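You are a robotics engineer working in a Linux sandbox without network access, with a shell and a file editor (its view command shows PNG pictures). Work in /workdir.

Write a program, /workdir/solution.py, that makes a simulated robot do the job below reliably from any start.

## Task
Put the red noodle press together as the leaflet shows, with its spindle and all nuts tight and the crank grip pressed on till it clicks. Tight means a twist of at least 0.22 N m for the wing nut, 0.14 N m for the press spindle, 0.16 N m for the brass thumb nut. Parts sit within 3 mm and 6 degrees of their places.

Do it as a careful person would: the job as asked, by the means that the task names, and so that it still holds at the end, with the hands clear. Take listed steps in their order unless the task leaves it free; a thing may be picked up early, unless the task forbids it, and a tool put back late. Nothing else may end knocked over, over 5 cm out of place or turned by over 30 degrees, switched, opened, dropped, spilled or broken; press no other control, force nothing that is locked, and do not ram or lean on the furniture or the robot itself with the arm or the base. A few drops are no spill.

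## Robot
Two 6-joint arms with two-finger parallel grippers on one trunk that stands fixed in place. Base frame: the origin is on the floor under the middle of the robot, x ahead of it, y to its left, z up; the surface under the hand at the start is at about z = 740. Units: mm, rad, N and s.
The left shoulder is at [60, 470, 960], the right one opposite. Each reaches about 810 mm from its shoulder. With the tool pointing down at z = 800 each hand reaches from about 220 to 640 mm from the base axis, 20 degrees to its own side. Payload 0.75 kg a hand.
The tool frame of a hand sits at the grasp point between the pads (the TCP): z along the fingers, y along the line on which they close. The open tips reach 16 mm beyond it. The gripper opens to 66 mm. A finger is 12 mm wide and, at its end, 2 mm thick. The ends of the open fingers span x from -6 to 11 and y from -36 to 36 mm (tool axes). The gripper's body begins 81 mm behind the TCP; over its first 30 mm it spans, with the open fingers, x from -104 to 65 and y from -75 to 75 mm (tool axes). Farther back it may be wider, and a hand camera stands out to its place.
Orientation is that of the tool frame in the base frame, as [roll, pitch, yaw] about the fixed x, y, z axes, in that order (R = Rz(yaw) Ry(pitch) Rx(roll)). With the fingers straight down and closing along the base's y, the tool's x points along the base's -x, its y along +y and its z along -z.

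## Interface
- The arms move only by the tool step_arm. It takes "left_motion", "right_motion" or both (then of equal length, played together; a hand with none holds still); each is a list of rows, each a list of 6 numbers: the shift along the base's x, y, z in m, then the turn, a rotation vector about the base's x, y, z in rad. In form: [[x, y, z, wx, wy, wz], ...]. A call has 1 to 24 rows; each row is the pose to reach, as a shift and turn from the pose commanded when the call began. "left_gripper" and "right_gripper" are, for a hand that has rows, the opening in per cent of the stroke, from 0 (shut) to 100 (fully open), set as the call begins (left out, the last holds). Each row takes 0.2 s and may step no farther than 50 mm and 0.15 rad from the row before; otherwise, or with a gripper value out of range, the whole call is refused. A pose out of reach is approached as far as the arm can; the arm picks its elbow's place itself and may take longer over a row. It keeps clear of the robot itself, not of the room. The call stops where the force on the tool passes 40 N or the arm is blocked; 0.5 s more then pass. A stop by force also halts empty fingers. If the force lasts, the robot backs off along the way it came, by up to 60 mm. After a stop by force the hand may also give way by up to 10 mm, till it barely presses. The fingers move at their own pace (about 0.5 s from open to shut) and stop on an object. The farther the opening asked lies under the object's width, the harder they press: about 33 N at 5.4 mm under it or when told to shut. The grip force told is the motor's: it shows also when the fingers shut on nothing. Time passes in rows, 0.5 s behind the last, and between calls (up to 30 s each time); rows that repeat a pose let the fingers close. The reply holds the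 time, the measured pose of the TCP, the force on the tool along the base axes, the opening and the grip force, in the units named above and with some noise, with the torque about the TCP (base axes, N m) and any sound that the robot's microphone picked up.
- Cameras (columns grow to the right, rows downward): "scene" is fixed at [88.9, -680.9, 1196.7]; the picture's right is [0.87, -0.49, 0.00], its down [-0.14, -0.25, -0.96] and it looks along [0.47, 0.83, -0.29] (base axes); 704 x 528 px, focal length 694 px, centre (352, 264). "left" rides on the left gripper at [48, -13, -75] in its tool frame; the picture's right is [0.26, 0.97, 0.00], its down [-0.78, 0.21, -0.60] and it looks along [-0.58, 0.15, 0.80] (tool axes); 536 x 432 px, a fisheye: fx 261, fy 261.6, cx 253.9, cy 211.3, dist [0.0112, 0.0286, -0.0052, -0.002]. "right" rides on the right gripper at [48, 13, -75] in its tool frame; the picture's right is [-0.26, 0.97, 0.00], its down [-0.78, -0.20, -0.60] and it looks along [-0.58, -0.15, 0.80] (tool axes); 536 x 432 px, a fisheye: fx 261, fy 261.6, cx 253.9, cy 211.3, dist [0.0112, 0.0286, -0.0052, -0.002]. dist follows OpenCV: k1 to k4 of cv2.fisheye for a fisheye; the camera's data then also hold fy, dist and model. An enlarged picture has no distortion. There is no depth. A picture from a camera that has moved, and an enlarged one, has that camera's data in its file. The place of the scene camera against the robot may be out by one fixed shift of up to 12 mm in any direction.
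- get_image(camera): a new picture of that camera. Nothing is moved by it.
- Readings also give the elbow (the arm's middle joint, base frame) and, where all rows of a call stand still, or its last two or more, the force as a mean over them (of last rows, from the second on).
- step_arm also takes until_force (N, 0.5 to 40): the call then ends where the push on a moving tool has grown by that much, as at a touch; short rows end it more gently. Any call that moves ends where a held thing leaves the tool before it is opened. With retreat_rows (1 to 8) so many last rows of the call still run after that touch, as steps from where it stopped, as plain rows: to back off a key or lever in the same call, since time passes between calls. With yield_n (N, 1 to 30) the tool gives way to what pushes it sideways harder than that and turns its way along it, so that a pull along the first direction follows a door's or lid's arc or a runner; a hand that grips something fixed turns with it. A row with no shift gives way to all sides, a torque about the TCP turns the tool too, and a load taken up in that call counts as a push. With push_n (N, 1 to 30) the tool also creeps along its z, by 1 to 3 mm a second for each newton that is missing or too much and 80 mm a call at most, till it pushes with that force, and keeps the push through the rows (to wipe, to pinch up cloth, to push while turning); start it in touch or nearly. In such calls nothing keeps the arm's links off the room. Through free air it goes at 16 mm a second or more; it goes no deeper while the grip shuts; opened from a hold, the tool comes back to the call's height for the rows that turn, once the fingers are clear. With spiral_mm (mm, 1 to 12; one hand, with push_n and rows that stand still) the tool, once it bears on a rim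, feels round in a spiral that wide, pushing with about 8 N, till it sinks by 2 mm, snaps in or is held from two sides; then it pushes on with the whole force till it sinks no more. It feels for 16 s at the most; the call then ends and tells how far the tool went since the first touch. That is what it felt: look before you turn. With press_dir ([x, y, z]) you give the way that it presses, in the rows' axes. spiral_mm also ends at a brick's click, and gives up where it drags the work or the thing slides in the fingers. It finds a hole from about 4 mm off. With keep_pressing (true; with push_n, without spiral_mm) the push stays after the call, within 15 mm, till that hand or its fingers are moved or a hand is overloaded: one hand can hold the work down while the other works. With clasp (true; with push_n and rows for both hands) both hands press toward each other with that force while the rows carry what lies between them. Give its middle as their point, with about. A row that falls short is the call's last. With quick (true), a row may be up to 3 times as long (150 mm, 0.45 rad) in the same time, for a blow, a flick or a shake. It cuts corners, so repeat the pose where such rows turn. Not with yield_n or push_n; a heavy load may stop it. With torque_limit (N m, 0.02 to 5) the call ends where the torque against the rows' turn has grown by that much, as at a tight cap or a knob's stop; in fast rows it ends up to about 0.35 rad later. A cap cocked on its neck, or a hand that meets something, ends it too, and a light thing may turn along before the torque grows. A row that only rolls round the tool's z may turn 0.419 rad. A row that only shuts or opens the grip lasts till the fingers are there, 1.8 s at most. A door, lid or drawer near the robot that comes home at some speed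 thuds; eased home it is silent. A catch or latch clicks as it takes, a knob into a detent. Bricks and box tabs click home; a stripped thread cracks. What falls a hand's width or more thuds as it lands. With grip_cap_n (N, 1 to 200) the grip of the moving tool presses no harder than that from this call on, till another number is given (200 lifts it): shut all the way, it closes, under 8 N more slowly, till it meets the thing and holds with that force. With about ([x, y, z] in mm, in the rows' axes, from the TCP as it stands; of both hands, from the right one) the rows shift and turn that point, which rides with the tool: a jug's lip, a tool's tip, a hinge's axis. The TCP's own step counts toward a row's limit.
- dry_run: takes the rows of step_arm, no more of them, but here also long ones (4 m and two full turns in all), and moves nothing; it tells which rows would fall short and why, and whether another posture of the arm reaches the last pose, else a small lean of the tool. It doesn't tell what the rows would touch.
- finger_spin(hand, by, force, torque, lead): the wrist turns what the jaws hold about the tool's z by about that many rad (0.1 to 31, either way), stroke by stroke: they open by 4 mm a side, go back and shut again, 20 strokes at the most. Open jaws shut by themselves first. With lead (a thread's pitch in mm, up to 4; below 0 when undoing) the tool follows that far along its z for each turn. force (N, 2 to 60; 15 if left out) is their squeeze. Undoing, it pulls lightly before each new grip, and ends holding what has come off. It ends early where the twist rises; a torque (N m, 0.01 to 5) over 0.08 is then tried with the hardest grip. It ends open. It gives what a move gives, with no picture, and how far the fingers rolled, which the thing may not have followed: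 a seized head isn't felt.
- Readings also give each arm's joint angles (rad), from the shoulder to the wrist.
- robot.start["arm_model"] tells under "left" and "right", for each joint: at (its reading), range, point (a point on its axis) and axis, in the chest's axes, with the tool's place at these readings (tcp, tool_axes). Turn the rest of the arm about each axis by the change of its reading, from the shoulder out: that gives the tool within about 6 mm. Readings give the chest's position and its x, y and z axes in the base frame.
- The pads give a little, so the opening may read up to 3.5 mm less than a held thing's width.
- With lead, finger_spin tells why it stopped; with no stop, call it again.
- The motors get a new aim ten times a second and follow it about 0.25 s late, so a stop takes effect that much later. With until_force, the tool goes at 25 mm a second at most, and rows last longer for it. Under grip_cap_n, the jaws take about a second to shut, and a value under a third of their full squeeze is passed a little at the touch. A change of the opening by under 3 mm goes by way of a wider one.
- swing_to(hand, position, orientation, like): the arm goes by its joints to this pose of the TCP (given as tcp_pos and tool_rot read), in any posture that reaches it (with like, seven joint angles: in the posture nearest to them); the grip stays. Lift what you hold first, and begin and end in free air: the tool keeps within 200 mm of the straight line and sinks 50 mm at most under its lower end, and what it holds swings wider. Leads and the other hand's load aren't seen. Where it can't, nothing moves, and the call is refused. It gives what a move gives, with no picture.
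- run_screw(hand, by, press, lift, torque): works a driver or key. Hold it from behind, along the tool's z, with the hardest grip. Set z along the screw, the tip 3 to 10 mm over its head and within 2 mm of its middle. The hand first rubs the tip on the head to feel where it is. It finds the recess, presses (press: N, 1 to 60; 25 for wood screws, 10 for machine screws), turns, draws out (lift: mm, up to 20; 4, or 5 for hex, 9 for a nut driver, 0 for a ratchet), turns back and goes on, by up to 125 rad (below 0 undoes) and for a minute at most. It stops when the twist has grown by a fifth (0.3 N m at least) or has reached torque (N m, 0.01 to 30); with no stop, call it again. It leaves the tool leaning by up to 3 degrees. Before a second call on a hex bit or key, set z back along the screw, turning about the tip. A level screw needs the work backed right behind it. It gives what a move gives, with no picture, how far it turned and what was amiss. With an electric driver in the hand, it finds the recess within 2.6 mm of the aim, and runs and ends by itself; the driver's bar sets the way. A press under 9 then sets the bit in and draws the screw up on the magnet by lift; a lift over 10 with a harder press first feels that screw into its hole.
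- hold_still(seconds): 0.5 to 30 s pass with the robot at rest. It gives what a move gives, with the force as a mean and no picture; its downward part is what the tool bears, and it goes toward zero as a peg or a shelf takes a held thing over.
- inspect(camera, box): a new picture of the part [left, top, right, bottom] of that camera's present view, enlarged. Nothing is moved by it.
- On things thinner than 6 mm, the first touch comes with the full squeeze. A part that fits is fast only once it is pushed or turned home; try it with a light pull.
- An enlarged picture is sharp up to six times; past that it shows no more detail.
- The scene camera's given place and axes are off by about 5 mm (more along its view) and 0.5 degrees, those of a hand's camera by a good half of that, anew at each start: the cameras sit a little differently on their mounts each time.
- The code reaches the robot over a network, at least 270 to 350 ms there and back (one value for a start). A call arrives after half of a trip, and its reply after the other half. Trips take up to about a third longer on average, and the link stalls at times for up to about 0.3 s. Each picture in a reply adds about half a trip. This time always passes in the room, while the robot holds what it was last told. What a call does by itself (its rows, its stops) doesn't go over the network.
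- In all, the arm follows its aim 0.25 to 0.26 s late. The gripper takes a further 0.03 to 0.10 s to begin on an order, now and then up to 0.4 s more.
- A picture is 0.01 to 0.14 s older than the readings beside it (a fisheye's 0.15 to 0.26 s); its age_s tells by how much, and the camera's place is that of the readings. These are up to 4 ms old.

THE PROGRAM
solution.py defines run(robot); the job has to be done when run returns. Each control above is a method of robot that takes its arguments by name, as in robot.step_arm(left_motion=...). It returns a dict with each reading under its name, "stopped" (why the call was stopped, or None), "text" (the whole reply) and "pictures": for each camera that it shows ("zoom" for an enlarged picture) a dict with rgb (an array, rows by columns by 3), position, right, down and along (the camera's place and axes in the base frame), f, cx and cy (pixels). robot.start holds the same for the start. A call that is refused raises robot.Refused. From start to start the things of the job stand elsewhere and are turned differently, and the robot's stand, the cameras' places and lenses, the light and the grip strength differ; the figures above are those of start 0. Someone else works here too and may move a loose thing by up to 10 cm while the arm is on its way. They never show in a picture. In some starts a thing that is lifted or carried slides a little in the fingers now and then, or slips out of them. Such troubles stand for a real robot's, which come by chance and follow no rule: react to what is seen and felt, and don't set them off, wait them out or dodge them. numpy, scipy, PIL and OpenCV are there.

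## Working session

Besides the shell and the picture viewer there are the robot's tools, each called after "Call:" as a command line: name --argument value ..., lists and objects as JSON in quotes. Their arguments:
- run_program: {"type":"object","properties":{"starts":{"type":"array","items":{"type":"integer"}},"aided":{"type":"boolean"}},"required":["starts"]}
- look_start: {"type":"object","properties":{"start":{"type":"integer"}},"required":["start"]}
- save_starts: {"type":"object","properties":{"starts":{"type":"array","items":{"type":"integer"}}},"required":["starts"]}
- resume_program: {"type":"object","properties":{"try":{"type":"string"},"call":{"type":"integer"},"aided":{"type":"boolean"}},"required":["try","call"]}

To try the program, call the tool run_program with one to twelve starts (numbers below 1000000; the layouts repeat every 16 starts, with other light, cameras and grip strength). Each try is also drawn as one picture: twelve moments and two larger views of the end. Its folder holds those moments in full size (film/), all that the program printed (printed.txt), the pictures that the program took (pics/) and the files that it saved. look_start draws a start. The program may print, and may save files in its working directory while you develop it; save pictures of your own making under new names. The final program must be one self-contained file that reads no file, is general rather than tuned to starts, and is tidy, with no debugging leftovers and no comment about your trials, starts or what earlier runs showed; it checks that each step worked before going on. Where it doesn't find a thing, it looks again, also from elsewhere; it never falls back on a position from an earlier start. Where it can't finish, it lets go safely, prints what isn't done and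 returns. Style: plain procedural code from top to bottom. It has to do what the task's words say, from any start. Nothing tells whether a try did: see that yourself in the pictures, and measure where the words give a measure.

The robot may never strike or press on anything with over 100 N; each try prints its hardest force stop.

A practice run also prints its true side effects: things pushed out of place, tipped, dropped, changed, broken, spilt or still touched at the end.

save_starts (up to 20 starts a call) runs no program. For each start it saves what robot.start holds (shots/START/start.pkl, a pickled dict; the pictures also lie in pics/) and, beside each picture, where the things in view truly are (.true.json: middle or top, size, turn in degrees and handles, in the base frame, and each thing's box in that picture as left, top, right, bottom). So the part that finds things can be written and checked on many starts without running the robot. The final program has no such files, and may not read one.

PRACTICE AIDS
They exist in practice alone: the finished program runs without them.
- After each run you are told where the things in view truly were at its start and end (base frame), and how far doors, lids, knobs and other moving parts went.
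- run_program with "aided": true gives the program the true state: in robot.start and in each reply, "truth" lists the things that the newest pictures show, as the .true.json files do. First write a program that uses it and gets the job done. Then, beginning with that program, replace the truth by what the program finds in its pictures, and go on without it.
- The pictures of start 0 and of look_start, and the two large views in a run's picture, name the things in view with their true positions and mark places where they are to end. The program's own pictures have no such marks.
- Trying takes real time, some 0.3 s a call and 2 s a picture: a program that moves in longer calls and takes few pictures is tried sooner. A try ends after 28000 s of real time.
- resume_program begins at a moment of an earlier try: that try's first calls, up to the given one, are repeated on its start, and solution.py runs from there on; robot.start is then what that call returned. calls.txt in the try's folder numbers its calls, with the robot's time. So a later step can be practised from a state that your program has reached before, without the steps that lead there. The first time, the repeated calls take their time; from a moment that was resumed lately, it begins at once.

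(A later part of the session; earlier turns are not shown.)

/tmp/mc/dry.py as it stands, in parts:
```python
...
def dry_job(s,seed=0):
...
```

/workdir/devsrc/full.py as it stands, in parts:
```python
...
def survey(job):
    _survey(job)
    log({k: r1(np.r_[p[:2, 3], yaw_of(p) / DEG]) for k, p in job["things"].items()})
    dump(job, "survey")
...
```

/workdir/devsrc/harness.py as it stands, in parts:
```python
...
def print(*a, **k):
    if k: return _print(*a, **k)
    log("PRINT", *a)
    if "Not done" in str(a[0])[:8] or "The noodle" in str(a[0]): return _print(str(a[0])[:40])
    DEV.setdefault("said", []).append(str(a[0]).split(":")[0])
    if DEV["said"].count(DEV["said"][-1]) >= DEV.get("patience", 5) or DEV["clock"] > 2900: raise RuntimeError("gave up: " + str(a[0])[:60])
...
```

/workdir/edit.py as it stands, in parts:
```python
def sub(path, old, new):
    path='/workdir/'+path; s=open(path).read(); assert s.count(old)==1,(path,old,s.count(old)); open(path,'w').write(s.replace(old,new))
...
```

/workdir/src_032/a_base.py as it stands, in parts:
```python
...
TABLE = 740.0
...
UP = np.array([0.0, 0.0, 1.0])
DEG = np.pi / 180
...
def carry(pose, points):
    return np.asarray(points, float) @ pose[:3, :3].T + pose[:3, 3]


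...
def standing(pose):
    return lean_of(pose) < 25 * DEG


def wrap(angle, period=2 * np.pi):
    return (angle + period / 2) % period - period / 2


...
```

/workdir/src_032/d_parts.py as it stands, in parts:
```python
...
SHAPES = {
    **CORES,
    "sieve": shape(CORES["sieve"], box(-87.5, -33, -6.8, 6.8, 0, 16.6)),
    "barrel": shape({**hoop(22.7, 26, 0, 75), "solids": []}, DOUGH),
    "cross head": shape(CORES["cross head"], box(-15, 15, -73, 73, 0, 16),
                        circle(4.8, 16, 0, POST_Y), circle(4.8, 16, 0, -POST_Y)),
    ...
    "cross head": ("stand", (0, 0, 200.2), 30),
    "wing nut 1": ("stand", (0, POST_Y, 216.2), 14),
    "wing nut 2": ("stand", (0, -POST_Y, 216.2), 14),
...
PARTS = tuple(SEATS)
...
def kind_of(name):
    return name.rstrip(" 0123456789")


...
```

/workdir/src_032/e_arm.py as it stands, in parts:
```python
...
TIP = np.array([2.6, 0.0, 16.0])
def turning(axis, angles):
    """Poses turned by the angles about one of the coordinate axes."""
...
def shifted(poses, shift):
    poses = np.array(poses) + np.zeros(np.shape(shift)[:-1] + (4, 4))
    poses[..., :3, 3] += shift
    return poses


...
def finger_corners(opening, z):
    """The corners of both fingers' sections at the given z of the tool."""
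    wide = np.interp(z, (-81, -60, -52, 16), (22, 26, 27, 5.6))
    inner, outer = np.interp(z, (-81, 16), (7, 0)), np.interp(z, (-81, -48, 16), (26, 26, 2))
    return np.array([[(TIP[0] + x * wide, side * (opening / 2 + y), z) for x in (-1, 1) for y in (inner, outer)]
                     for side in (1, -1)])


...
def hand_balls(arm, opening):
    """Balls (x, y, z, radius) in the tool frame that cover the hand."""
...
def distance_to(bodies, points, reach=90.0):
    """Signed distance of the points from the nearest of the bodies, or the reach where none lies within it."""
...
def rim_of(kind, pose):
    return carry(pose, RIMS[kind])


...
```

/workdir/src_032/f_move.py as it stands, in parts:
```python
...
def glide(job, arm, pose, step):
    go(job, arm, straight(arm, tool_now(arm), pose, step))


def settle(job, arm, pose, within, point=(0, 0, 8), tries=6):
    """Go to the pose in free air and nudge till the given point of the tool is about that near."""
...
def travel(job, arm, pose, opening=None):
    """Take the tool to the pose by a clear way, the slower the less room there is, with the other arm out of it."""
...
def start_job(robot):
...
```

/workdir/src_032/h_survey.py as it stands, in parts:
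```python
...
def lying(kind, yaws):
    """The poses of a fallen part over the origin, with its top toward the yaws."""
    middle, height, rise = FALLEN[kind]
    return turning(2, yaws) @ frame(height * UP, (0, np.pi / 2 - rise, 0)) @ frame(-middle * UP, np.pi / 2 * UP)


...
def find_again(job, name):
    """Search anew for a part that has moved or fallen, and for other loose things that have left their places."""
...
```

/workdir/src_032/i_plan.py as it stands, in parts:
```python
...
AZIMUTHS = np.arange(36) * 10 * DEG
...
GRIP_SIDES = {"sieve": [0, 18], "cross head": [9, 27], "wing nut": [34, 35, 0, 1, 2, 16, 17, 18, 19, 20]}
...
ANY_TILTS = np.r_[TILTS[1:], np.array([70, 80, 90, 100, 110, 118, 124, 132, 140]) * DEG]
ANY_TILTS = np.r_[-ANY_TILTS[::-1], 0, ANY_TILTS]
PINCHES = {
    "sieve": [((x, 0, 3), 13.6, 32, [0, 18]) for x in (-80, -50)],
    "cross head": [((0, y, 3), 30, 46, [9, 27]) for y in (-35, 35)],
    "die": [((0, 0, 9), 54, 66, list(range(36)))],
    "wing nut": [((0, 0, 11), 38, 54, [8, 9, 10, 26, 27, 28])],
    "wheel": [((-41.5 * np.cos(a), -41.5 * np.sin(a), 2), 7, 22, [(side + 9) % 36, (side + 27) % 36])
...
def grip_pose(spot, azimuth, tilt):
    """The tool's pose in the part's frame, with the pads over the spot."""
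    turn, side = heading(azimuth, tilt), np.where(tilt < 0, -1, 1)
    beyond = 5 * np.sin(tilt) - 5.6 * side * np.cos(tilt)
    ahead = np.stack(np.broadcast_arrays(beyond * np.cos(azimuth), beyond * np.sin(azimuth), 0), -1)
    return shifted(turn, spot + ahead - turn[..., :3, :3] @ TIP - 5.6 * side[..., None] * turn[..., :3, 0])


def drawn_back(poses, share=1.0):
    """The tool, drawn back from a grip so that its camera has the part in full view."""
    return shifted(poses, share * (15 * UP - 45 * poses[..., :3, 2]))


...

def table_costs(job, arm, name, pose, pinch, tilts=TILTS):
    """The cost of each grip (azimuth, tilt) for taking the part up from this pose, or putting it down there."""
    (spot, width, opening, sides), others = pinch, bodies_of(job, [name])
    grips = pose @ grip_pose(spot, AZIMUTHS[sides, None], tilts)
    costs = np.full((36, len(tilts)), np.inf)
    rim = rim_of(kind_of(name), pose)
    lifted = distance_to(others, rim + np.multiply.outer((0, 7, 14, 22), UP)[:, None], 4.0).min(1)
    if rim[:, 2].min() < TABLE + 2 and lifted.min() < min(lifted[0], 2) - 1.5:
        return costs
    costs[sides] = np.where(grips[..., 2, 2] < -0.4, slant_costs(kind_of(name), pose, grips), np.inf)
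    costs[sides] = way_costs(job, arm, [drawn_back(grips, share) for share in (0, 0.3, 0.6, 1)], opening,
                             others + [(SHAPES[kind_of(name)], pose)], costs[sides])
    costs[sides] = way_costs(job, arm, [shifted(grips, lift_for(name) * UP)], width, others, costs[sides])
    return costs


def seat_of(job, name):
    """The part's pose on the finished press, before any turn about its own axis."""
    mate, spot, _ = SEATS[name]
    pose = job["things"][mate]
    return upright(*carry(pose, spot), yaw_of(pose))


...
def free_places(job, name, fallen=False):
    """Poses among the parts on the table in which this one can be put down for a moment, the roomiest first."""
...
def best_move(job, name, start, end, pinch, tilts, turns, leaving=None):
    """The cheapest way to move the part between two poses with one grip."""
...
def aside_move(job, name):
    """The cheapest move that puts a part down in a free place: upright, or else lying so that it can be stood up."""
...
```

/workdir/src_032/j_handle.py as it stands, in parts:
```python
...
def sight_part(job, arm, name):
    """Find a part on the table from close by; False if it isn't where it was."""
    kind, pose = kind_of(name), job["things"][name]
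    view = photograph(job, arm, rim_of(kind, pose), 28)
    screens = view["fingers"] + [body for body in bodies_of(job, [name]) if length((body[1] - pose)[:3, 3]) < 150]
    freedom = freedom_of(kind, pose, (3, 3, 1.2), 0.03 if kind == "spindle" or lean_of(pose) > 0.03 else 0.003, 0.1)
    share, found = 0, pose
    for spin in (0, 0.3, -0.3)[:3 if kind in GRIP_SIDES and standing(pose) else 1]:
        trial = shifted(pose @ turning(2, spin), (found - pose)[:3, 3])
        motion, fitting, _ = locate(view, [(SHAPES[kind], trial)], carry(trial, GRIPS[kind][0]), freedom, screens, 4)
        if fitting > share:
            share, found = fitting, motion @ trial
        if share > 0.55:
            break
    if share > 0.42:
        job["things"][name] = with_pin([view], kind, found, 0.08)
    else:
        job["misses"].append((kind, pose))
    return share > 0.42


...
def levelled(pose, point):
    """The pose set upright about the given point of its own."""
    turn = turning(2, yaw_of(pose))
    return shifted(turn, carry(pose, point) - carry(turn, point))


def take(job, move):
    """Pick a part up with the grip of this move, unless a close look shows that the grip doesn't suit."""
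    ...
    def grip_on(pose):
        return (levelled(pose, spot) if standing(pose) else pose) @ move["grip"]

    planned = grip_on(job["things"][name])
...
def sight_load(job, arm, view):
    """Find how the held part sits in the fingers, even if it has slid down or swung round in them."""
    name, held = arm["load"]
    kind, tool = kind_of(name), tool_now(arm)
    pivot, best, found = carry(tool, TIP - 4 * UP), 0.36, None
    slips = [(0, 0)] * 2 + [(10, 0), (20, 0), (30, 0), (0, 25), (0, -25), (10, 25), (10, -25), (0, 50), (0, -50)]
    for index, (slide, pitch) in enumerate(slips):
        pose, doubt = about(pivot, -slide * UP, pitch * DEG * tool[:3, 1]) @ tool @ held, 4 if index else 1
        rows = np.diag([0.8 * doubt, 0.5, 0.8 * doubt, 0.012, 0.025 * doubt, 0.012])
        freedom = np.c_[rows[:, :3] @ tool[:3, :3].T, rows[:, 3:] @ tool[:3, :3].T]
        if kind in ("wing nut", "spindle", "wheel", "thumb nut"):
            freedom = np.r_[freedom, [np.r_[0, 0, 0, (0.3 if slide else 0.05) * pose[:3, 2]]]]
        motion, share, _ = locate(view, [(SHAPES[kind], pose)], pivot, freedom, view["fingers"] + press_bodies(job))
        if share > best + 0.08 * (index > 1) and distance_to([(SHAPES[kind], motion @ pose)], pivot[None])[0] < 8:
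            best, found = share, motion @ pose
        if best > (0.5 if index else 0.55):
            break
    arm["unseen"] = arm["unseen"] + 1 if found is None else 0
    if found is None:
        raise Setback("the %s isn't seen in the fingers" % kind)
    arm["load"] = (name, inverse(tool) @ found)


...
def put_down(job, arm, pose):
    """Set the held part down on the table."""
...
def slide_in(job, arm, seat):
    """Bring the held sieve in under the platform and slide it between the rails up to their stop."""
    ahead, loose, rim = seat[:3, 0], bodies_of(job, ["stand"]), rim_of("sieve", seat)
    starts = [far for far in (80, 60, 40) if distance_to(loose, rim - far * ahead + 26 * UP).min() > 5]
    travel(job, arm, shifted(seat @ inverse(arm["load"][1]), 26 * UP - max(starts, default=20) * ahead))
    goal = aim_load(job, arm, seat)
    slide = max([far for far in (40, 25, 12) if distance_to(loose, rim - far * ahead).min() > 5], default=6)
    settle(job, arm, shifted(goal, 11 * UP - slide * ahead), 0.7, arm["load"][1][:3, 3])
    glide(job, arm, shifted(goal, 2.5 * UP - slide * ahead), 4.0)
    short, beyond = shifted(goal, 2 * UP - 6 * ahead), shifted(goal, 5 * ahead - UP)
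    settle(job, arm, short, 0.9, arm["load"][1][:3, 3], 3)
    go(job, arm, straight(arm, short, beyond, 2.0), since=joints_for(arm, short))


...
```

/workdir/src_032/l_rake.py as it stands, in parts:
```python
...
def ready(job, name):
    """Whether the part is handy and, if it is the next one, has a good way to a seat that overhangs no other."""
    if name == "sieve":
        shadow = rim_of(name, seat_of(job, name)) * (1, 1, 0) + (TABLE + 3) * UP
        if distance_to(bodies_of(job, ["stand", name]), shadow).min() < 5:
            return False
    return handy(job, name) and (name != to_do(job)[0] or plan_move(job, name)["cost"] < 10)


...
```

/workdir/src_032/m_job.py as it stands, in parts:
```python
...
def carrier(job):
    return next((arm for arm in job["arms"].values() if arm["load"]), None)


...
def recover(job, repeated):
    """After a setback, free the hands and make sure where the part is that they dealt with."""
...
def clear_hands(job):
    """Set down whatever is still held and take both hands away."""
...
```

```bash
cd /workdir; cat mont.py; P=runs/032_start173/pics; python3 - <<'E'
from PIL import Image, ImageDraw
P='/workdir/runs/032_start173/pics/'
ns=[433,437,440,442,476,569,674,687,694,696,708,714,716,757,792,829,864,903,916,924]
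W=Image.new('RGB',(5*340,4*340))
for i,n in enumerate(ns):
    im=Image.open(P+'%03d_zoom.png'%n).convert('RGB'); im.thumbnail((340,340)); ImageDraw.Draw(im).text((4,4),str(n),fill=(0,255,255)); W.paste(im,(i%5*340,i//5*340))
W.save('/tmp/m1.png')
P='/workdir/runs/032_start176/pics/'
W=Image.new('RGB',(3*400,400))
for i,n in enumerate((916,930,932)):
    im=Image.open(P+'%03d_zoom.png'%n).convert('RGB'); im.thumbnail((400,400)); W.paste(im,(i*400,0))
W.save('/tmp/m2.png')
E
```

```text
import sys
from PIL import Image
out=sys.argv[1]; cols=int(sys.argv[2]); ims=[Image.open(p).convert('RGB') for p in sys.argv[3:]]
w=max(i.width for i in ims); h=max(i.height for i in ims)
W=Image.new('RGB',(w*cols,h*((len(ims)+cols-1)//cols)))
for k,i in enumerate(ims): W.paste(i,((k%cols)*w,(k//cols)*h))
if W.width>1700: W=W.resize((1700,int(W.height*1700/W.width)),Image.LANCZOS)
W.save(out)
```

View /tmp/m1.png

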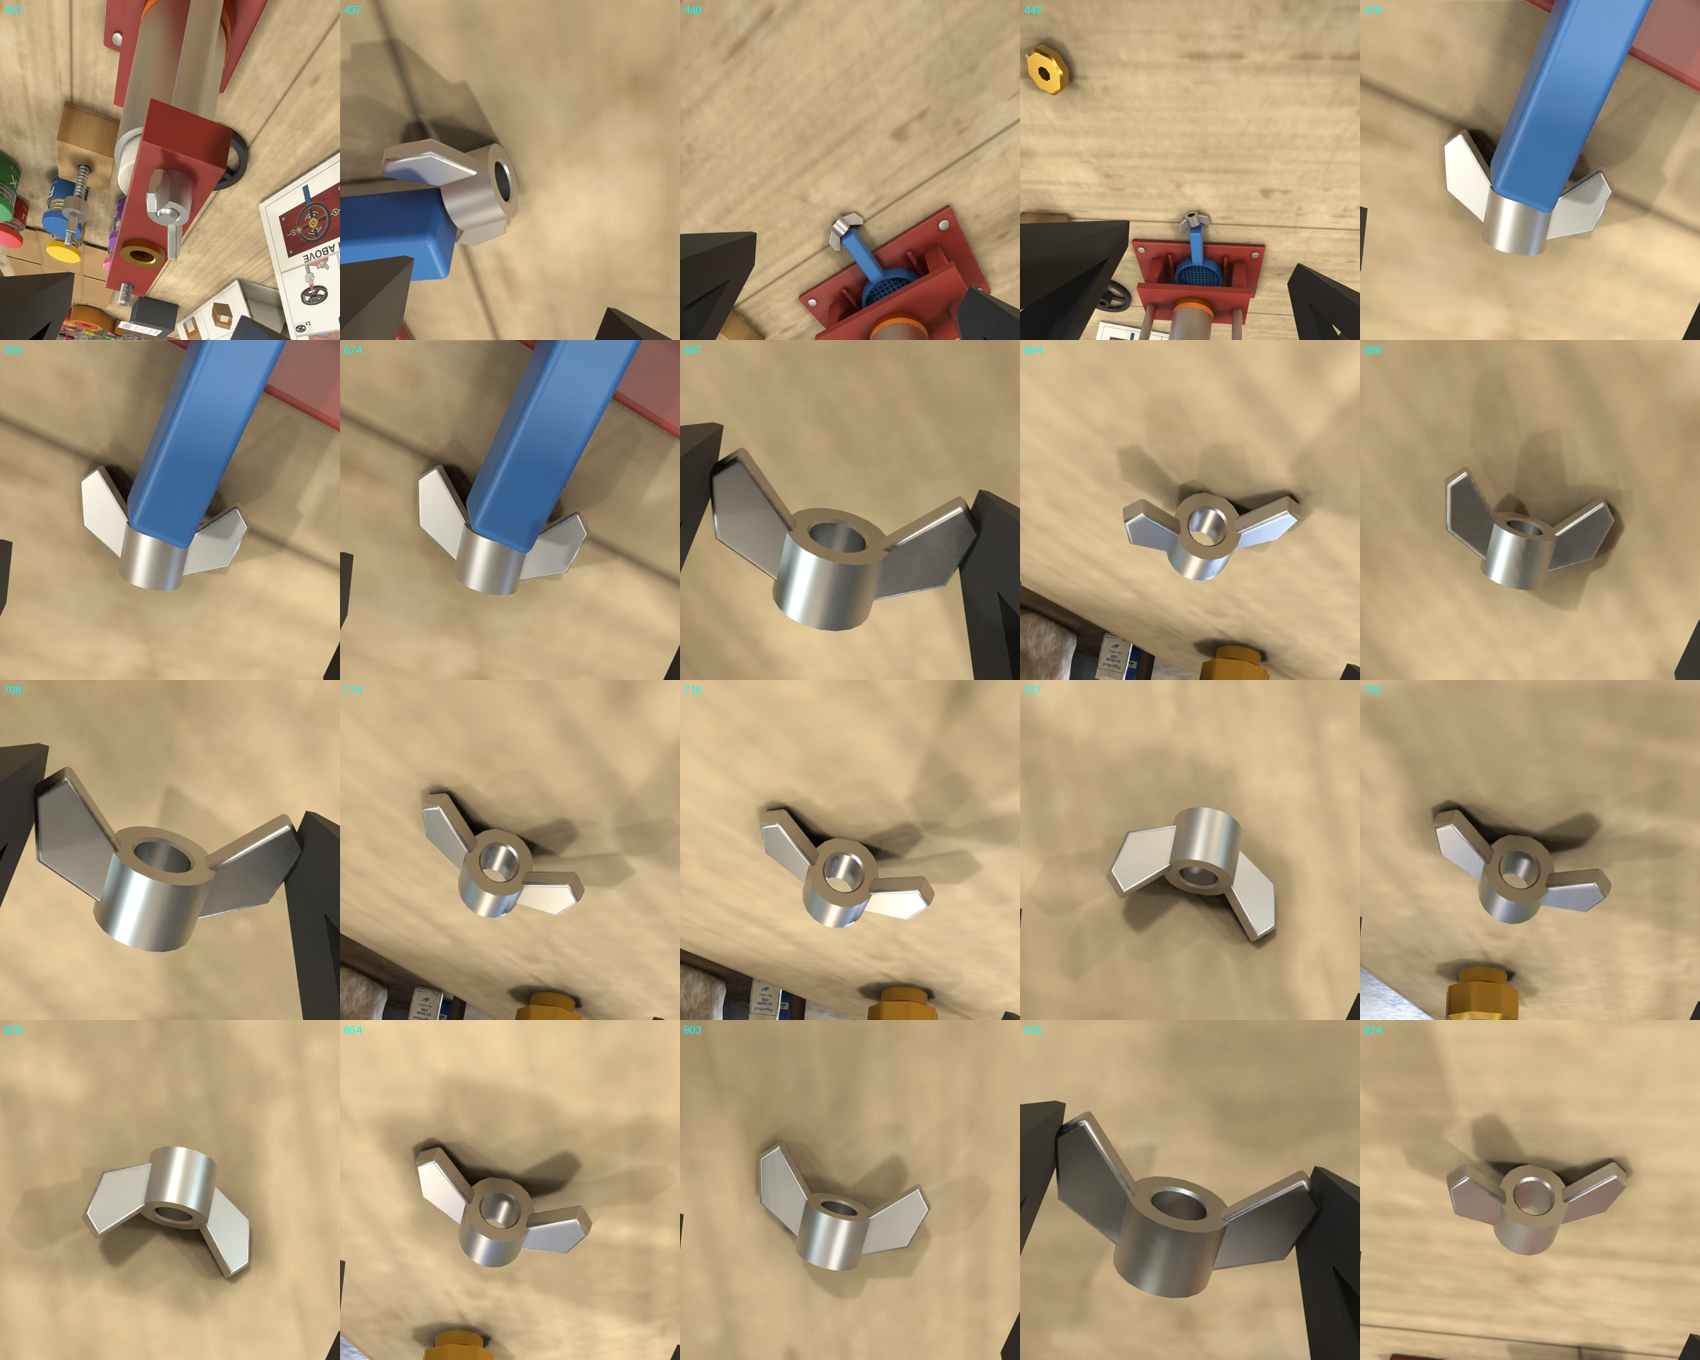

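View /tmp/m2.png

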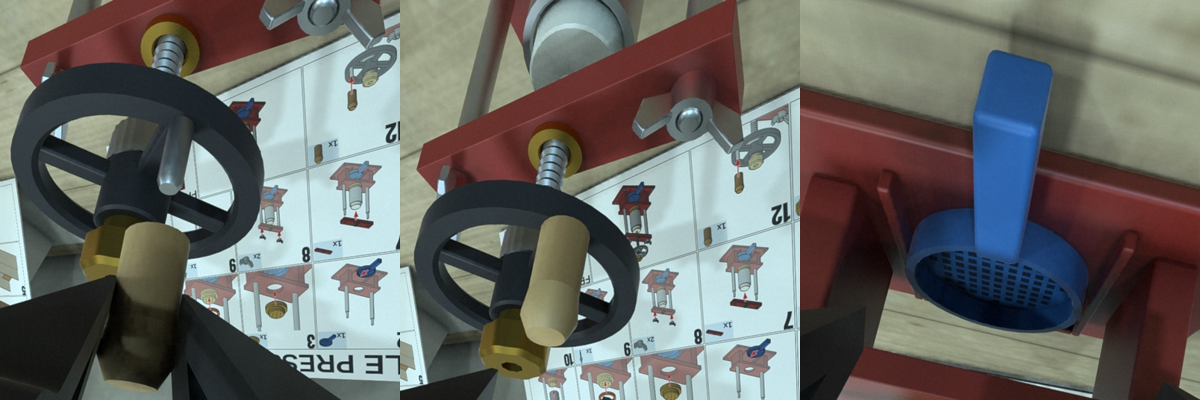

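```bash
cd /workdir; grep -H "TAKE wing nut" runs/02[6-9]*/log.txt runs/03*/log.txt | grep -v "740.0\] \[-\?0.0, -\?0.0," | cut -c6-190 | head -12; cat > /tmp/wn.py <<'E'
import sys; sys.argv=['x']
exec(open('/workdir/dry.py').read())
job=dry_job(13,0)
for n in PARTS[:7]: job['things'][n]=seat_of(job,n); job['fitted'].append(n)
name='wing nut 2'
for xy,yaw,roll in (((352,82),50,0),((352,82),50,0.2),((352,82),50,-0.2),((335,90),80,0.2),((335,90),80,0),((330,80),170,0.2),((330,80),170,0),((300,150),0,0.28),((300,150),120,0.28)):
    pose=shifted(lying('wing nut',yaw*DEG)@turning(2,roll),(*xy,740)); job['things'][name]=pose
    m=aside_move(job,name); g=pose@m['grip']; arm=m['arm']
    c=carry(g,finger_corners(m['pinch'][2],16).reshape(-1,3)); b=hand_balls(arm,m['pinch'][2]); z=carry(g,b[:,:3])[:,2]-b[:,3]-740
    print(xy,yaw,roll,'cost %.1f'%m['cost'],arm['hand'],'z',g[:3,2],'y_z %.2f'%g[2,1],'to standing',standing(m['pose']),'tips z',(c[:,2]-740).round(0),'low other %.1f'%z[b[:,2]<0].min(),b[b[:,2]<0][z[b[:,2]<0].argmin()].round())
E
python3 /tmp/wn.py; python3 - <<'E'
from PIL import Image, ImageDraw
import glob
fs=[f for f in sorted(glob.glob('/workdir/runs/032_start173/pics/*.png')) if 36<=int(f.split('/')[-1][:3])<=85]
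W=Image.new('RGB',(5*300,300*((len(fs)+4)//5)))
for i,f in enumerate(fs):
    im=Image.open(f).convert('RGB'); im.thumbnail((300,300)); ImageDraw.Draw(im).text((4,4),f.split('/')[-1][:3],fill=(0,255,255)); W.paste(im,(i%5*300,i//5*300))
W.save('/tmp/m1.png'); print(len(fs))
E
sed -n '706,730p' runs/032_start173/calls.txt | cut -c1-100 | tr '\n' ';'
```

```text
(352, 82) 50 0 cost 2.2 left z [-0.37 -0.44 -0.82] y_z -0.00 to standing True tips z [1. 1. 7. 7. 1. 1. 7. 7.] low other 14.7 [-10.  29.  -6.   0.]
(352, 82) 50 0.2 cost 2.2 left z [-0.38 -0.43 -0.82] y_z 0.03 to standing True tips z [ 1.  1.  8.  8.  0. -0.  6.  6.] low other 13.8 [-10. -37.  -6.   0.]
(352, 82) 50 -0.2 cost 2.2 left z [-0.42 -0.52 -0.74] y_z 0.03 to standing True tips z [ 9.  9.  1.  1.  7.  7. -0. -0.] low other 11.3 [ 15. -37.  -6.   0.]
(335, 90) 80 0.2 cost 2.2 left z [-0.15 -0.73 -0.67] y_z -0.03 to standing True tips z [ 8.  8. -0. -0. 10. 10.  1.  1.] low other 9.1 [15. 37. -6.  0.]
(335, 90) 80 0 cost 2.1 left z [-0.13 -0.73 -0.67] y_z 0.00 to standing True tips z [9. 9. 0. 0. 9. 9. 0. 0.] low other 10.1 [15. 29. -6.  0.]
(330, 80) 170 0.2 cost 5.2 left z [-0.   -0.03 -1.  ] y_z -0.03 to standing False tips z [2. 2. 2. 2. 4. 4. 4. 4.] low other 24.0 [-10.  37.  -6.   0.]
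(330, 80) 170 0 cost 4.6 left z [ 0.17 -0.03 -0.98] y_z 0.00 to standing False tips z [4. 4. 2. 2. 4. 4. 2. 2.] low other 22.6 [15. 29. -6.  0.]
(300, 150) 0 0.28 cost 5.4 left z [ 0.    0.11 -0.99] y_z 0.11 to standing False tips z [ 6.  6.  6.  6.  0. -0.  0. -0.] low other 21.0 [-10. -37.  -6.   0.]
(300, 150) 120 0.28 cost 3.1 left z [ 0.27 -0.62 -0.74] y_z -0.11 to standing True tips z [ 5.  5. -2. -2. 11. 11.  3.  4.] low other 8.3 [15. 37. -6.  0.]
12
706 1763.8 s inspect;707 1767.4 s step_arm;708 1767.8 s inspect;709 1771.8 s step_arm;710 1772.2 s inspect;711 1774.8 s step_arm;712 1775.2 s inspect;713 1777.2 s step_arm;714 1777.5 s inspect;715 1780.8 s step_arm;716 1784.3 s step_arm;717 1784.6 s inspect;718 1787.0 s step_arm;719 1787.4 s inspect;720 1789.8 s step_arm;721 1790.1 s inspect;722 1822.3 s step_arm;723 1822.7 s inspect;724 1825.3 s step_arm;725 1825.7 s inspect;726 1829.5 s step_arm;727 1829.8 s inspect;728 1839.6 s step_arm;729 1844.7 s step_arm;730 1845.0 s inspect;
```

View /tmp/m1.png

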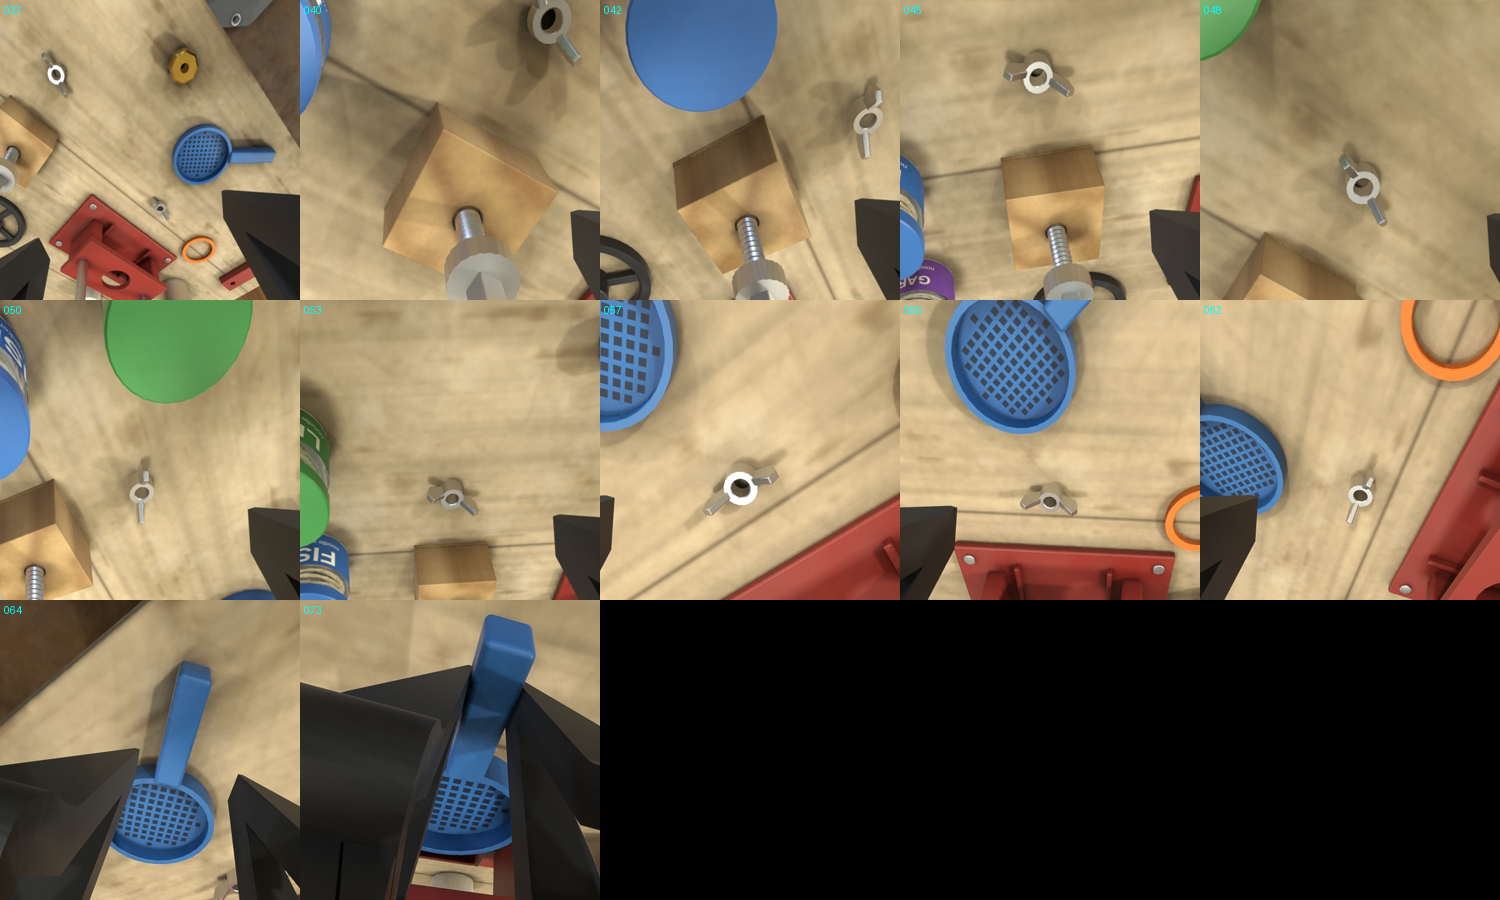

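```bash
cd /workdir; python3 - <<'E'
from edit import *
sub('src/i_plan.py','''def table_costs(''','''def wings_level(kind, pose):
    """A fallen wing nut rests on one wing, but is gripped as if both were level; other poses stay as they are."""
    if kind != "wing nut" or standing(pose):
        return pose
    return pose @ turning(2, wrap(np.arctan2(-pose[2, 0], pose[2, 1]), np.pi))


def table_costs(''')
sub('src/i_plan.py','''    grips = pose @ grip_pose(spot, AZIMUTHS[sides, None], tilts)''','''    grips = wings_level(kind_of(name), pose) @ grip_pose(spot, AZIMUTHS[sides, None], tilts)''')
sub('src/j_handle.py','''        return (levelled(pose, spot) if standing(pose) else pose) @ move["grip"]
''','''        if standing(pose):
            return levelled(pose, spot) @ move["grip"]
        grip = wings_level(kind, pose) @ move["grip"]
        dip = rim_of(kind, pose)[:, 2].min() - carry(grip, finger_corners(opening, TIP[2]))[..., 2].min()
        return shifted(grip, max(dip, 0) * UP)
''')
sub('src/j_handle.py','''[:3 if kind in GRIP_SIDES and standing(pose) else 1]''','''[:3 if kind in GRIP_SIDES else 1]''')
sub('src/j_handle.py','''            freedom = np.r_[freedom, [np.r_[0, 0, 0, (0.3 if slide else 0.05) * pose[:3, 2]]]]
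''','''            spin = 0.3 if slide or (index and kind == "wing nut") else 0.05
            freedom = np.r_[freedom, [np.r_[0, 0, 0, spin * pose[:3, 2]]]]
''')
sub('src/j_handle.py','''    settle(job, arm, shifted(goal, 11 * UP - slide * ahead)''','''    if slide < 40:
        glide(job, arm, shifted(goal, 26 * UP - slide * ahead), 8.0)
    settle(job, arm, shifted(goal, 11 * UP - slide * ahead)''')
E
cat > devsrc/wing.py <<'E'


def lay_down(job, name):
    stops = free_places(job, name, True)[:27]
    job["chance"].shuffle(stops)
    for stop in stops:
        move = best_move(job, name, job["things"][name], stop, PINCHES["wing nut"][0], ANY_TILTS, [0, 18])
        if move["cost"] < 5:
            return move


def run(robot):
    job = start_job(robot)
    job["chance"] = np.random.default_rng(int(abs(robot.start["left_tcp_pos"][0]) * 10))
    survey(job)
    for name in ("wing nut 1", "wing nut 2"):
        move = lay_down(job, name)
        if not move:
            continue
        troubled = False
        for step in range(7):
            try:
                if troubled:
                    recover(job, False)
                troubled = False
                if not carrier(job):
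                    if step and standing(job["things"][name]):
                        print(name, "STANDS after", step)
                        break
                    take(job, aside_move(job, name) if step else move)
                if carrier(job):
                    put_down(job, carrier(job), job["move"]["pose"])
                    if step == 0 and name[-1] == "2":
                        job["move"] = {"name": name}
                        find_again(job, name)
            except Setback as e:
                print(name, step, str(e)[:70])
                troubled = True
        if name in job["things"] and not carrier(job):
            move = aside_move(job, name)
            travel(job, move["arm"], drawn_back(job["things"][name] @ move["grip"]), move["pinch"][2])
            print(name, "seen", sight_part(job, move["arm"], name))
    clear_hands(job)
E
cat build.sh; cat devsrc/full.py | head -40; cat > /tmp/sv.py <<'E'
import sys; sys.argv=['x']
exec(open('/workdir/dry.py').read())
for s in range(16):
    job=dry_job(s,0); seat=seat_of(job,'sieve'); shadow=rim_of('sieve',seat)*(1,1,0)+(TABLE+3)*UP; out=[]
    for n in PARTS[1:]:
        d=[distance_to([(SHAPES[kind_of(n)],job['things'][n])],shadow-far*seat[:3,0]).min() for far in (0,14)]
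        if min(d)<16: out.append('%s %.0f %.0f'%(n,*d))
    if out: print(s,out)
job=dry_job(13,0); name='wing nut 2'
for yaw,roll in ((50,0.3),(80,-0.3),(170,0.3)):
    pose=shifted(lying('wing nut',yaw*DEG)@turning(2,roll),(300,150,740)); job['things'][name]=pose
    m=aside_move(job,name); base=wings_level('wing nut',pose); g=base@m['grip']
    print(m['cost'],standing(m['pose']),g[:3,2],'corners(axial,z)',np.c_[carry(m['grip'],finger_corners(54,16)[0,::2])[:,2],carry(g,finger_corners(54,16)[0,::2])[:,2]-740].round(1).tolist())
E
python3 /tmp/sv.py
```

```text
#!/bin/bash
# ./build.sh            -> final solution.py
# ./build.sh devmain.py -> solution.py with the logging harness and that main
cd /workdir
if [ -z "$1" ]; then cat src/[a-y]_*.py > solution.py; else cat src/[a-y]_*.py devsrc/harness.py "$1" > solution.py; fi
python3 -c "import ast;ast.parse(open('solution.py').read())" && wc -l solution.py
_survey = survey
def survey(job):
    _survey(job)
    log({k: r1(np.r_[p[:2, 3], yaw_of(p) / DEG]) for k, p in job["things"].items()})
    dump(job, "survey")
def main(robot):
    t = time.process_time(); _run(robot); log("END cpu", time.process_time() - t)
run = guarded(main)
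spy("look_closer", lambda r, job, kind, q, pose, fallen: "%s %.2f>%.2f %s lean %.0f" % (kind, q, r[0], r1(r[1][:3, 3]), lean_of(r[1]) / DEG))
spy("sight_shank", lambda r, *a: "yaw %.0f" % (yaw_of(r) / DEG))
2 ['ring 16 3']
5 ['wing nut 2 3 3']
8 ['ring -3 -3']
12 ['thumb nut 8 4']
13 ['wing nut 2 8 -3']
6.1982533688158465 False [-0.11 -0.13 -0.98] corners(axial,z) [[11.0, 4.0], [22.0, 2.1]]
2.329992810131232 True [-0.12 -0.66 -0.74] corners(axial,z) [[19.3, 0.5], [11.0, 8.0]]
7.599762653039276 False [-0.  0. -1.] corners(axial,z) [[22.2, 3.0], [11.0, 3.0]]
```

```bash
cd /workdir; python3 - <<'E'
from edit import *
sub('src/i_plan.py','''[((0, 0, 11), 38, 54,''','''[((0, 0, 8.5), 38, 54,''')
sub('src/l_rake.py','''shadow).min() < 5:''','''shadow).min() < 11:''')
sub('src/l_rake.py','''has a good way to a seat that overhangs no other."""''','''has a good way to a seat that is clear of the others."""''')
E
echo 'run = guarded(run)' >> devsrc/wing.py; grep -n "def guarded" -A16 devsrc/harness.py; grep -n "def print" -A10 devsrc/harness.py; export OMP_NUM_THREADS=1; (timeout 100 python3 dry.py 12.1 & timeout 100 python3 dry.py 13.1; wait) | cut -c1-420; ./build.sh devsrc/wing.py
```

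```text
61:def guarded(main):
62-    def run(robot):
63-        DEV["truth"] = robot.start.get("truth")
64-        try: main(Tap(robot))
65-        except Exception:
66-            log(traceback.format_exc()); _print(traceback.format_exc()[-100:])
67-        pickle.dump({"views": [slim(v) for v in DEV["views"]], "readings": DEV["readings"]}, open("trace.pkl", "wb"))
68-    return run
69-
70-def spy(name, show):
71-    inner = globals()[name]
72-    def outer(*a, **k):
73-        result = inner(*a, **k)
74-        try: log(" ", name, show(result, *a, **k))
75-        except Exception as e: log("spy error", name, repr(e))
76-        return result
77-    globals()[name] = outer
116:def print(*a, **k):
117-    if k: return _print(*a, **k)
118-    log("PRINT", *a)
119-    if "Not done" in str(a[0])[:8] or "The noodle" in str(a[0]): return _print(str(a[0])[:40])
120-    DEV.setdefault("said", []).append(str(a[0]).split(":")[0])
121-    if DEV["said"].count(DEV["said"][-1]) >= DEV.get("patience", 5) or DEV["clock"] > 2900: raise RuntimeError("gave up: " + str(a[0])[:60])
122-_examine = examine
123-def examine(views, kind, pose, screens):
124-    r = _examine(views, kind, pose, screens)
125-    if r[0] > 0.38 and DEV.get("examine") == kind: log("    examine %s %.2f %s %s" % (kind, r[0], pose6(r[1]), "" if standing(r[1]) else "LYING"))
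126-    return r
13.1 19s  |sie [0.6]wi@l-6/10:3.0 [0.6]l-47/10:1.3 |spe [2.1]wh@r32/28:4.3 [0.7]cr@l-15/0:1.4 [0.9]l-30/55:1.3 l110/r50 |whl [2.0]l70/35:2.6
12.1 31s  |sie [0.6]sp@l20/63:4.0 si(238,282) si(278,310) [0.6]th@l-46/0:3.0 [0.6]l97/10:1.5 |spe [2.0]wh@l-26/20:4.3 [0.6]l-90/35:1.0 l140 |whl [2.0]l-120/28:2.6
2570 solution.py
```

```bash
cd /workdir; echo 'DEV["patience"] = 20' >> devsrc/wing.py; ./build.sh devsrc/wing.py; python3 -c "import solution"
```

```text
2571 solution.py
```

Call:
run_program --starts '[173,129,136,158]' --aided true

```text
start 173: the program ran to its end; ended at 821 s after 325 calls; force stops 0; side effects: none; picture: runs/033_start173/film.png
truly, at the start (base frame, mm): blue catch sieve middle [306.0, 75.0, 748.0], turned -137.0 degrees; brass noodle die middle [311.0, 215.0, 754.0], turned -70.0 degrees; orange sealing ring middle [422.0, 181.0, 743.0], turned 98.0 degrees; steel dough barrel middle [513.0, 221.0, 777.0], turned -16.0 degrees; white piston middle [622.0, 108.0, 757.0], turned 156.0 degrees; red cross head middle [368.0, 285.0, 750.0], turned -2.0 degrees; black hand wheel middle [584.0, -94.0, 755.0], turned -108.0 degrees; wing nut middle [371.0, -121.0, 751.0], turned 68.0 degrees; wing nut middle [408.0, 71.0, 751.0], turned -96.0 degrees; press spindle middle [451.0, -118.0, 811.0], turned -90.0 degrees; brass thumb nut middle [281.0, -32.0, 750.0], turned -24.0 degrees; wooden crank grip middle [565.0, 304.0, 758.0], turned 45.0 degrees; green cracker tub middle [331.0, -227.0, 774.0], turned -101.0 degrees; blue cracker tub middle [426.0, -227.0, 774.0], turned -83.0 degrees; red cracker tub middle [331.0, -315.0, 774.0], turned -110.0 degrees; yellow cracker tub middle [426.0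, -315.0, 774.0], turned -92.0 degrees
truly, at the end (base frame, mm): blue catch sieve middle [310.0, 81.0, 748.0], turned -129.0 degrees; brass noodle die middle [311.0, 215.0, 754.0], turned -70.0 degrees; orange sealing ring middle [422.0, 181.0, 743.0], turned 98.0 degrees; steel dough barrel middle [513.0, 221.0, 777.0], turned -16.0 degrees; white piston middle [622.0, 108.0, 757.0], turned 156.0 degrees; red cross head middle [368.0, 285.0, 750.0], turned -2.0 degrees; black hand wheel middle [584.0, -94.0, 755.0], turned -108.0 degrees; wing nut middle [334.0, 84.0, 755.0], turned 13.0 degrees; wing nut middle [372.0, -36.0, 751.0], turned -180.0 degrees; press spindle middle [451.0, -118.0, 811.0], turned -90.0 degrees; brass thumb nut middle [281.0, -32.0, 750.0], turned -24.0 degrees; wooden crank grip middle [565.0, 304.0, 758.0], turned 45.0 degrees; brown carton left bottom flap middle [324.0, -460.0, 748.0], turned to 0.0 degrees (shut 90.0, open 0.0); brown carton front bottom flap middle [320.0, -495.0, 742.0], turned to 0.0 degrees (shut 90.0, open 0.0); red cracker tub middle [331.0, -315.0, 774.0], turned -110.0 degrees; brown carton left wall middle [406.0, -460.0, 748.0], turned to 2.0 degrees (shut 90.0, open 0.0)
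truly, parts that move: brown carton left bottom flap turns from 90 (shut) to 0 (open) degrees: 0 at the start, 0 to 0 on the way, 0 at the end; brown carton front bottom flap turns from 90 (shut) to 0 (open) degrees: 0 at the start, 0 to 0 on the way, 0 at the end; brown carton left wall turns from 90 (shut) to 0 (open) degrees: 2 at the start, 2 to 2 on the way, 2 at the end
 standing(job["things"][name]):
                         ~~~~~~~~~~~~~^^^^^^
KeyError: 'wing nut 2'

start 129: the program ran to its end; ended at 326 s after 148 calls; force stops 0; side effects: none; picture: runs/033_start129/film.png
truly, at the start (base frame, mm): blue catch sieve middle [335.0, -55.0, 749.0], turned -3.0 degrees; brass noodle die middle [425.0, 70.0, 754.0], turned 25.0 degrees; orange sealing ring middle [249.0, 127.0, 743.0], turned -136.0 degrees; steel dough barrel middle [550.0, 162.0, 777.0], turned 57.0 degrees; white piston middle [621.0, 53.0, 757.0], turned -17.0 degrees; red cross head middle [335.0, 204.0, 750.0], turned 1.0 degrees; black hand wheel middle [577.0, -208.0, 755.0], turned -122.0 degrees; wing nut middle [310.0, -156.0, 751.0], turned -51.0 degrees; wing nut middle [335.0, 51.0, 751.0], turned 131.0 degrees; press spindle middle [451.0, -218.0, 811.0], turned -90.0 degrees; brass thumb nut middle [409.0, -108.0, 750.0], turned 55.0 degrees; wooden crank grip middle [624.0, 136.0, 758.0], turned 84.0 degrees; green cracker tub middle [331.0, -327.0, 774.0], turned -101.0 degrees; blue cracker tub middle [426.0, -327.0, 774.0], turned -83.0 degrees; red cracker tub middle [331.0, -415.0, 774.0], turned -110.0 degrees; purple cracker tub middle [521.0, -327.0, 774.0], turned -65.0 degrees
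truly, at the end (base frame, mm): blue catch sieve middle [341.0, -49.0, 749.0], turned -3.0 degrees; brass noodle die middle [425.0, 70.0, 754.0], turned 25.0 degrees; orange sealing ring middle [249.0, 127.0, 743.0], turned -136.0 degrees; steel dough barrel middle [550.0, 162.0, 777.0], turned 57.0 degrees; white piston middle [621.0, 53.0, 757.0], turned -17.0 degrees; red cross head middle [335.0, 204.0, 750.0], turned 1.0 degrees; black hand wheel middle [577.0, -208.0, 755.0], turned -122.0 degrees; wing nut middle [352.0, -193.0, 751.0], turned 36.0 degrees; wing nut middle [273.0, -211.0, 751.0], turned 1.0 degrees; press spindle middle [451.0, -218.0, 811.0], turned -90.0 degrees; brass thumb nut middle [409.0, -108.0, 750.0], turned 55.0 degrees; wooden crank grip middle [624.0, 136.0, 758.0], turned 84.0 degrees; red cracker tub middle [331.0, -415.0, 774.0], turned -110.0 degrees; green cracker tub middle [331.0, -327.0, 774.0], turned -101.0 degrees; yellow cracker tub middle [426.0, -415.0, 774.0], turned -92.0 degrees; brown carton left bottom flap middle [324.0, -560.0, 748.0], turned to 0.0 degrees (shut 90.0, open 0.0)
truly, parts that move: brown carton left bottom flap turns from 90 (shut) to 0 (open) degrees: 0 at the start, 0 to 0 on the way, 0 at the end

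start 136: the program ran to its end; ended at 200 s after 90 calls; force stops 0; side effects: none; picture: runs/033_start136/film.png
truly, at the start (base frame, mm): blue catch sieve middle [303.0, 156.0, 749.0], turned 9.0 degrees; brass noodle die middle [308.0, 284.0, 754.0], turned 88.0 degrees; orange sealing ring middle [402.0, 171.0, 743.0], turned -64.0 degrees; steel dough barrel middle [597.0, 312.0, 777.0], turned -160.0 degrees; white piston middle [619.0, 424.0, 757.0], turned 126.0 degrees; red cross head middle [359.0, 362.0, 750.0], turned -12.0 degrees; black hand wheel middle [591.0, -20.0, 755.0], turned -172.0 degrees; wing nut middle [596.0, 165.0, 751.0], turned -99.0 degrees; wing nut middle [385.0, 261.0, 751.0], turned -132.0 degrees; press spindle middle [451.0, -18.0, 811.0], turned -90.0 degrees; brass thumb nut middle [370.0, 26.0, 750.0], turned -54.0 degrees; wooden crank grip middle [380.0, -34.0, 758.0], turned 65.0 degrees; green cracker tub middle [331.0, -127.0, 774.0], turned -101.0 degrees; blue cracker tub middle [426.0, -127.0, 774.0], turned -83.0 degrees; red cracker tub middle [331.0, -215.0, 774.0], turned -110.0 degrees; yellow cracker tub middle [426.0, -215.0, 774.0], turned -92.0 degrees
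truly, at the end (base frame, mm): blue catch sieve middle [303.0, 156.0, 749.0], turned 9.0 degrees; brass noodle die middle [308.0, 284.0, 754.0], turned 88.0 degrees; orange sealing ring middle [402.0, 171.0, 743.0], turned -64.0 degrees; steel dough barrel middle [597.0, 312.0, 777.0], turned -160.0 degrees; white piston middle [619.0, 424.0, 757.0], turned 126.0 degrees; red cross head middle [359.0, 362.0, 750.0], turned -12.0 degrees; black hand wheel middle [591.0, -20.0, 755.0], turned -172.0 degrees; wing nut middle [596.0, 165.0, 751.0], turned -99.0 degrees; wing nut middle [390.0, 287.0, 751.0], turned 140.0 degrees; press spindle middle [451.0, -18.0, 811.0], turned -90.0 degrees; brass thumb nut middle [370.0, 26.0, 750.0], turned -54.0 degrees; wooden crank grip middle [380.0, -34.0, 758.0], turned 65.0 degrees; brown carton back bottom flap middle [320.0, -545.0, 751.0], turned to 0.0 degrees (shut 90.0, open 0.0); brown carton front bottom flap middle [320.0, -395.0, 742.0], turned to 0.0 degrees (shut 90.0, open 0.0); brown carton left bottom flap middle [324.0, -360.0, 748.0], turned to 0.0 degrees (shut 90.0, open 0.0); brown carton back wall middle [406.0, -545.0, 751.0], turned to 178.0 degrees (shut 90.0, open 0.0)
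truly, parts that move: brown carton back bottom flap turns from 90 (shut) to 0 (open) degrees: 0 at the start, 0 to 0 on the way, 0 at the end; brown carton front bottom flap turns from 90 (shut) to 0 (open) degrees: 0 at the start, 0 to 0 on the way, 0 at the end; brown carton left bottom flap turns from 90 (shut) to 0 (open) degrees: 0 at the start, 0 to 0 on the way, 0 at the end; brown carton back wall turns from 90 (shut) to 0 (open) degrees: 178 at the start, 178 to 178 on the way, 178 at the end

start 158: the program ran to its end; ended at 149 s after 61 calls; force stops 0; side effects: none; picture: runs/033_start158/film.png
truly, at the start (base frame, mm): blue catch sieve middle [321.0, -40.0, 748.0], turned -13.0 degrees; brass noodle die middle [307.0, 114.0, 754.0], turned -149.0 degrees; orange sealing ring middle [408.0, 130.0, 743.0], turned 138.0 degrees; steel dough barrel middle [499.0, 219.0, 777.0], turned 122.0 degrees; white piston middle [600.0, 146.0, 757.0], turned -8.0 degrees; red cross head middle [374.0, 240.0, 750.0], turned 3.0 degrees; black hand wheel middle [567.0, -135.0, 755.0], turned 24.0 degrees; wing nut middle [346.0, -186.0, 751.0], turned -125.0 degrees; wing nut middle [458.0, -90.0, 751.0], turned 171.0 degrees; press spindle middle [451.0, -168.0, 811.0], turned -90.0 degrees; brass thumb nut middle [403.0, -73.0, 750.0], turned -74.0 degrees; wooden crank grip middle [416.0, -218.0, 758.0], turned -12.0 degrees; green cracker tub middle [331.0, -277.0, 774.0], turned -101.0 degrees; blue cracker tub middle [426.0, -277.0, 774.0], turned -83.0 degrees; red cracker tub middle [331.0, -365.0, 774.0], turned -110.0 degrees; purple cracker tub middle [521.0, -277.0, 774.0], turned -65.0 degrees
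truly, at the end (base frame, mm): blue catch sieve middle [318.0, -38.0, 748.0], turned -17.0 degrees; brass noodle die middle [307.0, 114.0, 754.0], turned -149.0 degrees; orange sealing ring middle [408.0, 130.0, 743.0], turned 138.0 degrees; steel dough barrel middle [499.0, 219.0, 777.0], turned 122.0 degrees; white piston middle [600.0, 146.0, 757.0], turned -8.0 degrees; red cross head middle [374.0, 240.0, 750.0], turned 3.0 degrees; black hand wheel middle [567.0, -135.0, 755.0], turned 24.0 degrees; wing nut middle [351.0, -62.0, 748.0], turned -105.0 degrees; wing nut middle [458.0, -90.0, 751.0], turned 171.0 degrees; press spindle middle [451.0, -168.0, 811.0], turned -90.0 degrees; brass thumb nut middle [403.0, -73.0, 750.0], turned -74.0 degrees; wooden crank grip middle [416.0, -218.0, 758.0], turned -12.0 degrees; green cracker tub middle [331.0, -277.0, 774.0], turned -101.0 degrees; blue cracker tub middle [426.0, -277.0, 774.0], turned -83.0 degrees; red cracker tub middle [331.0, -365.0, 774.0], turned -110.0 degrees; purple cracker tub middle [521.0, -277.0, 774.0], turned -65.0 degrees
truly, parts that move: brown carton left bottom flap turns from 90 (shut) to 0 (open) degrees: 0 at the start, 0 to 0 on the way, 0 at the end; brown carton front bottom flap turns from 90 (shut) to 0 (open) degrees: 0 at the start, 0 to 0 on the way, 0 at the end
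ed in row 15 (right hand): the held thing left the tool; the commanded pose is now the measured one
```

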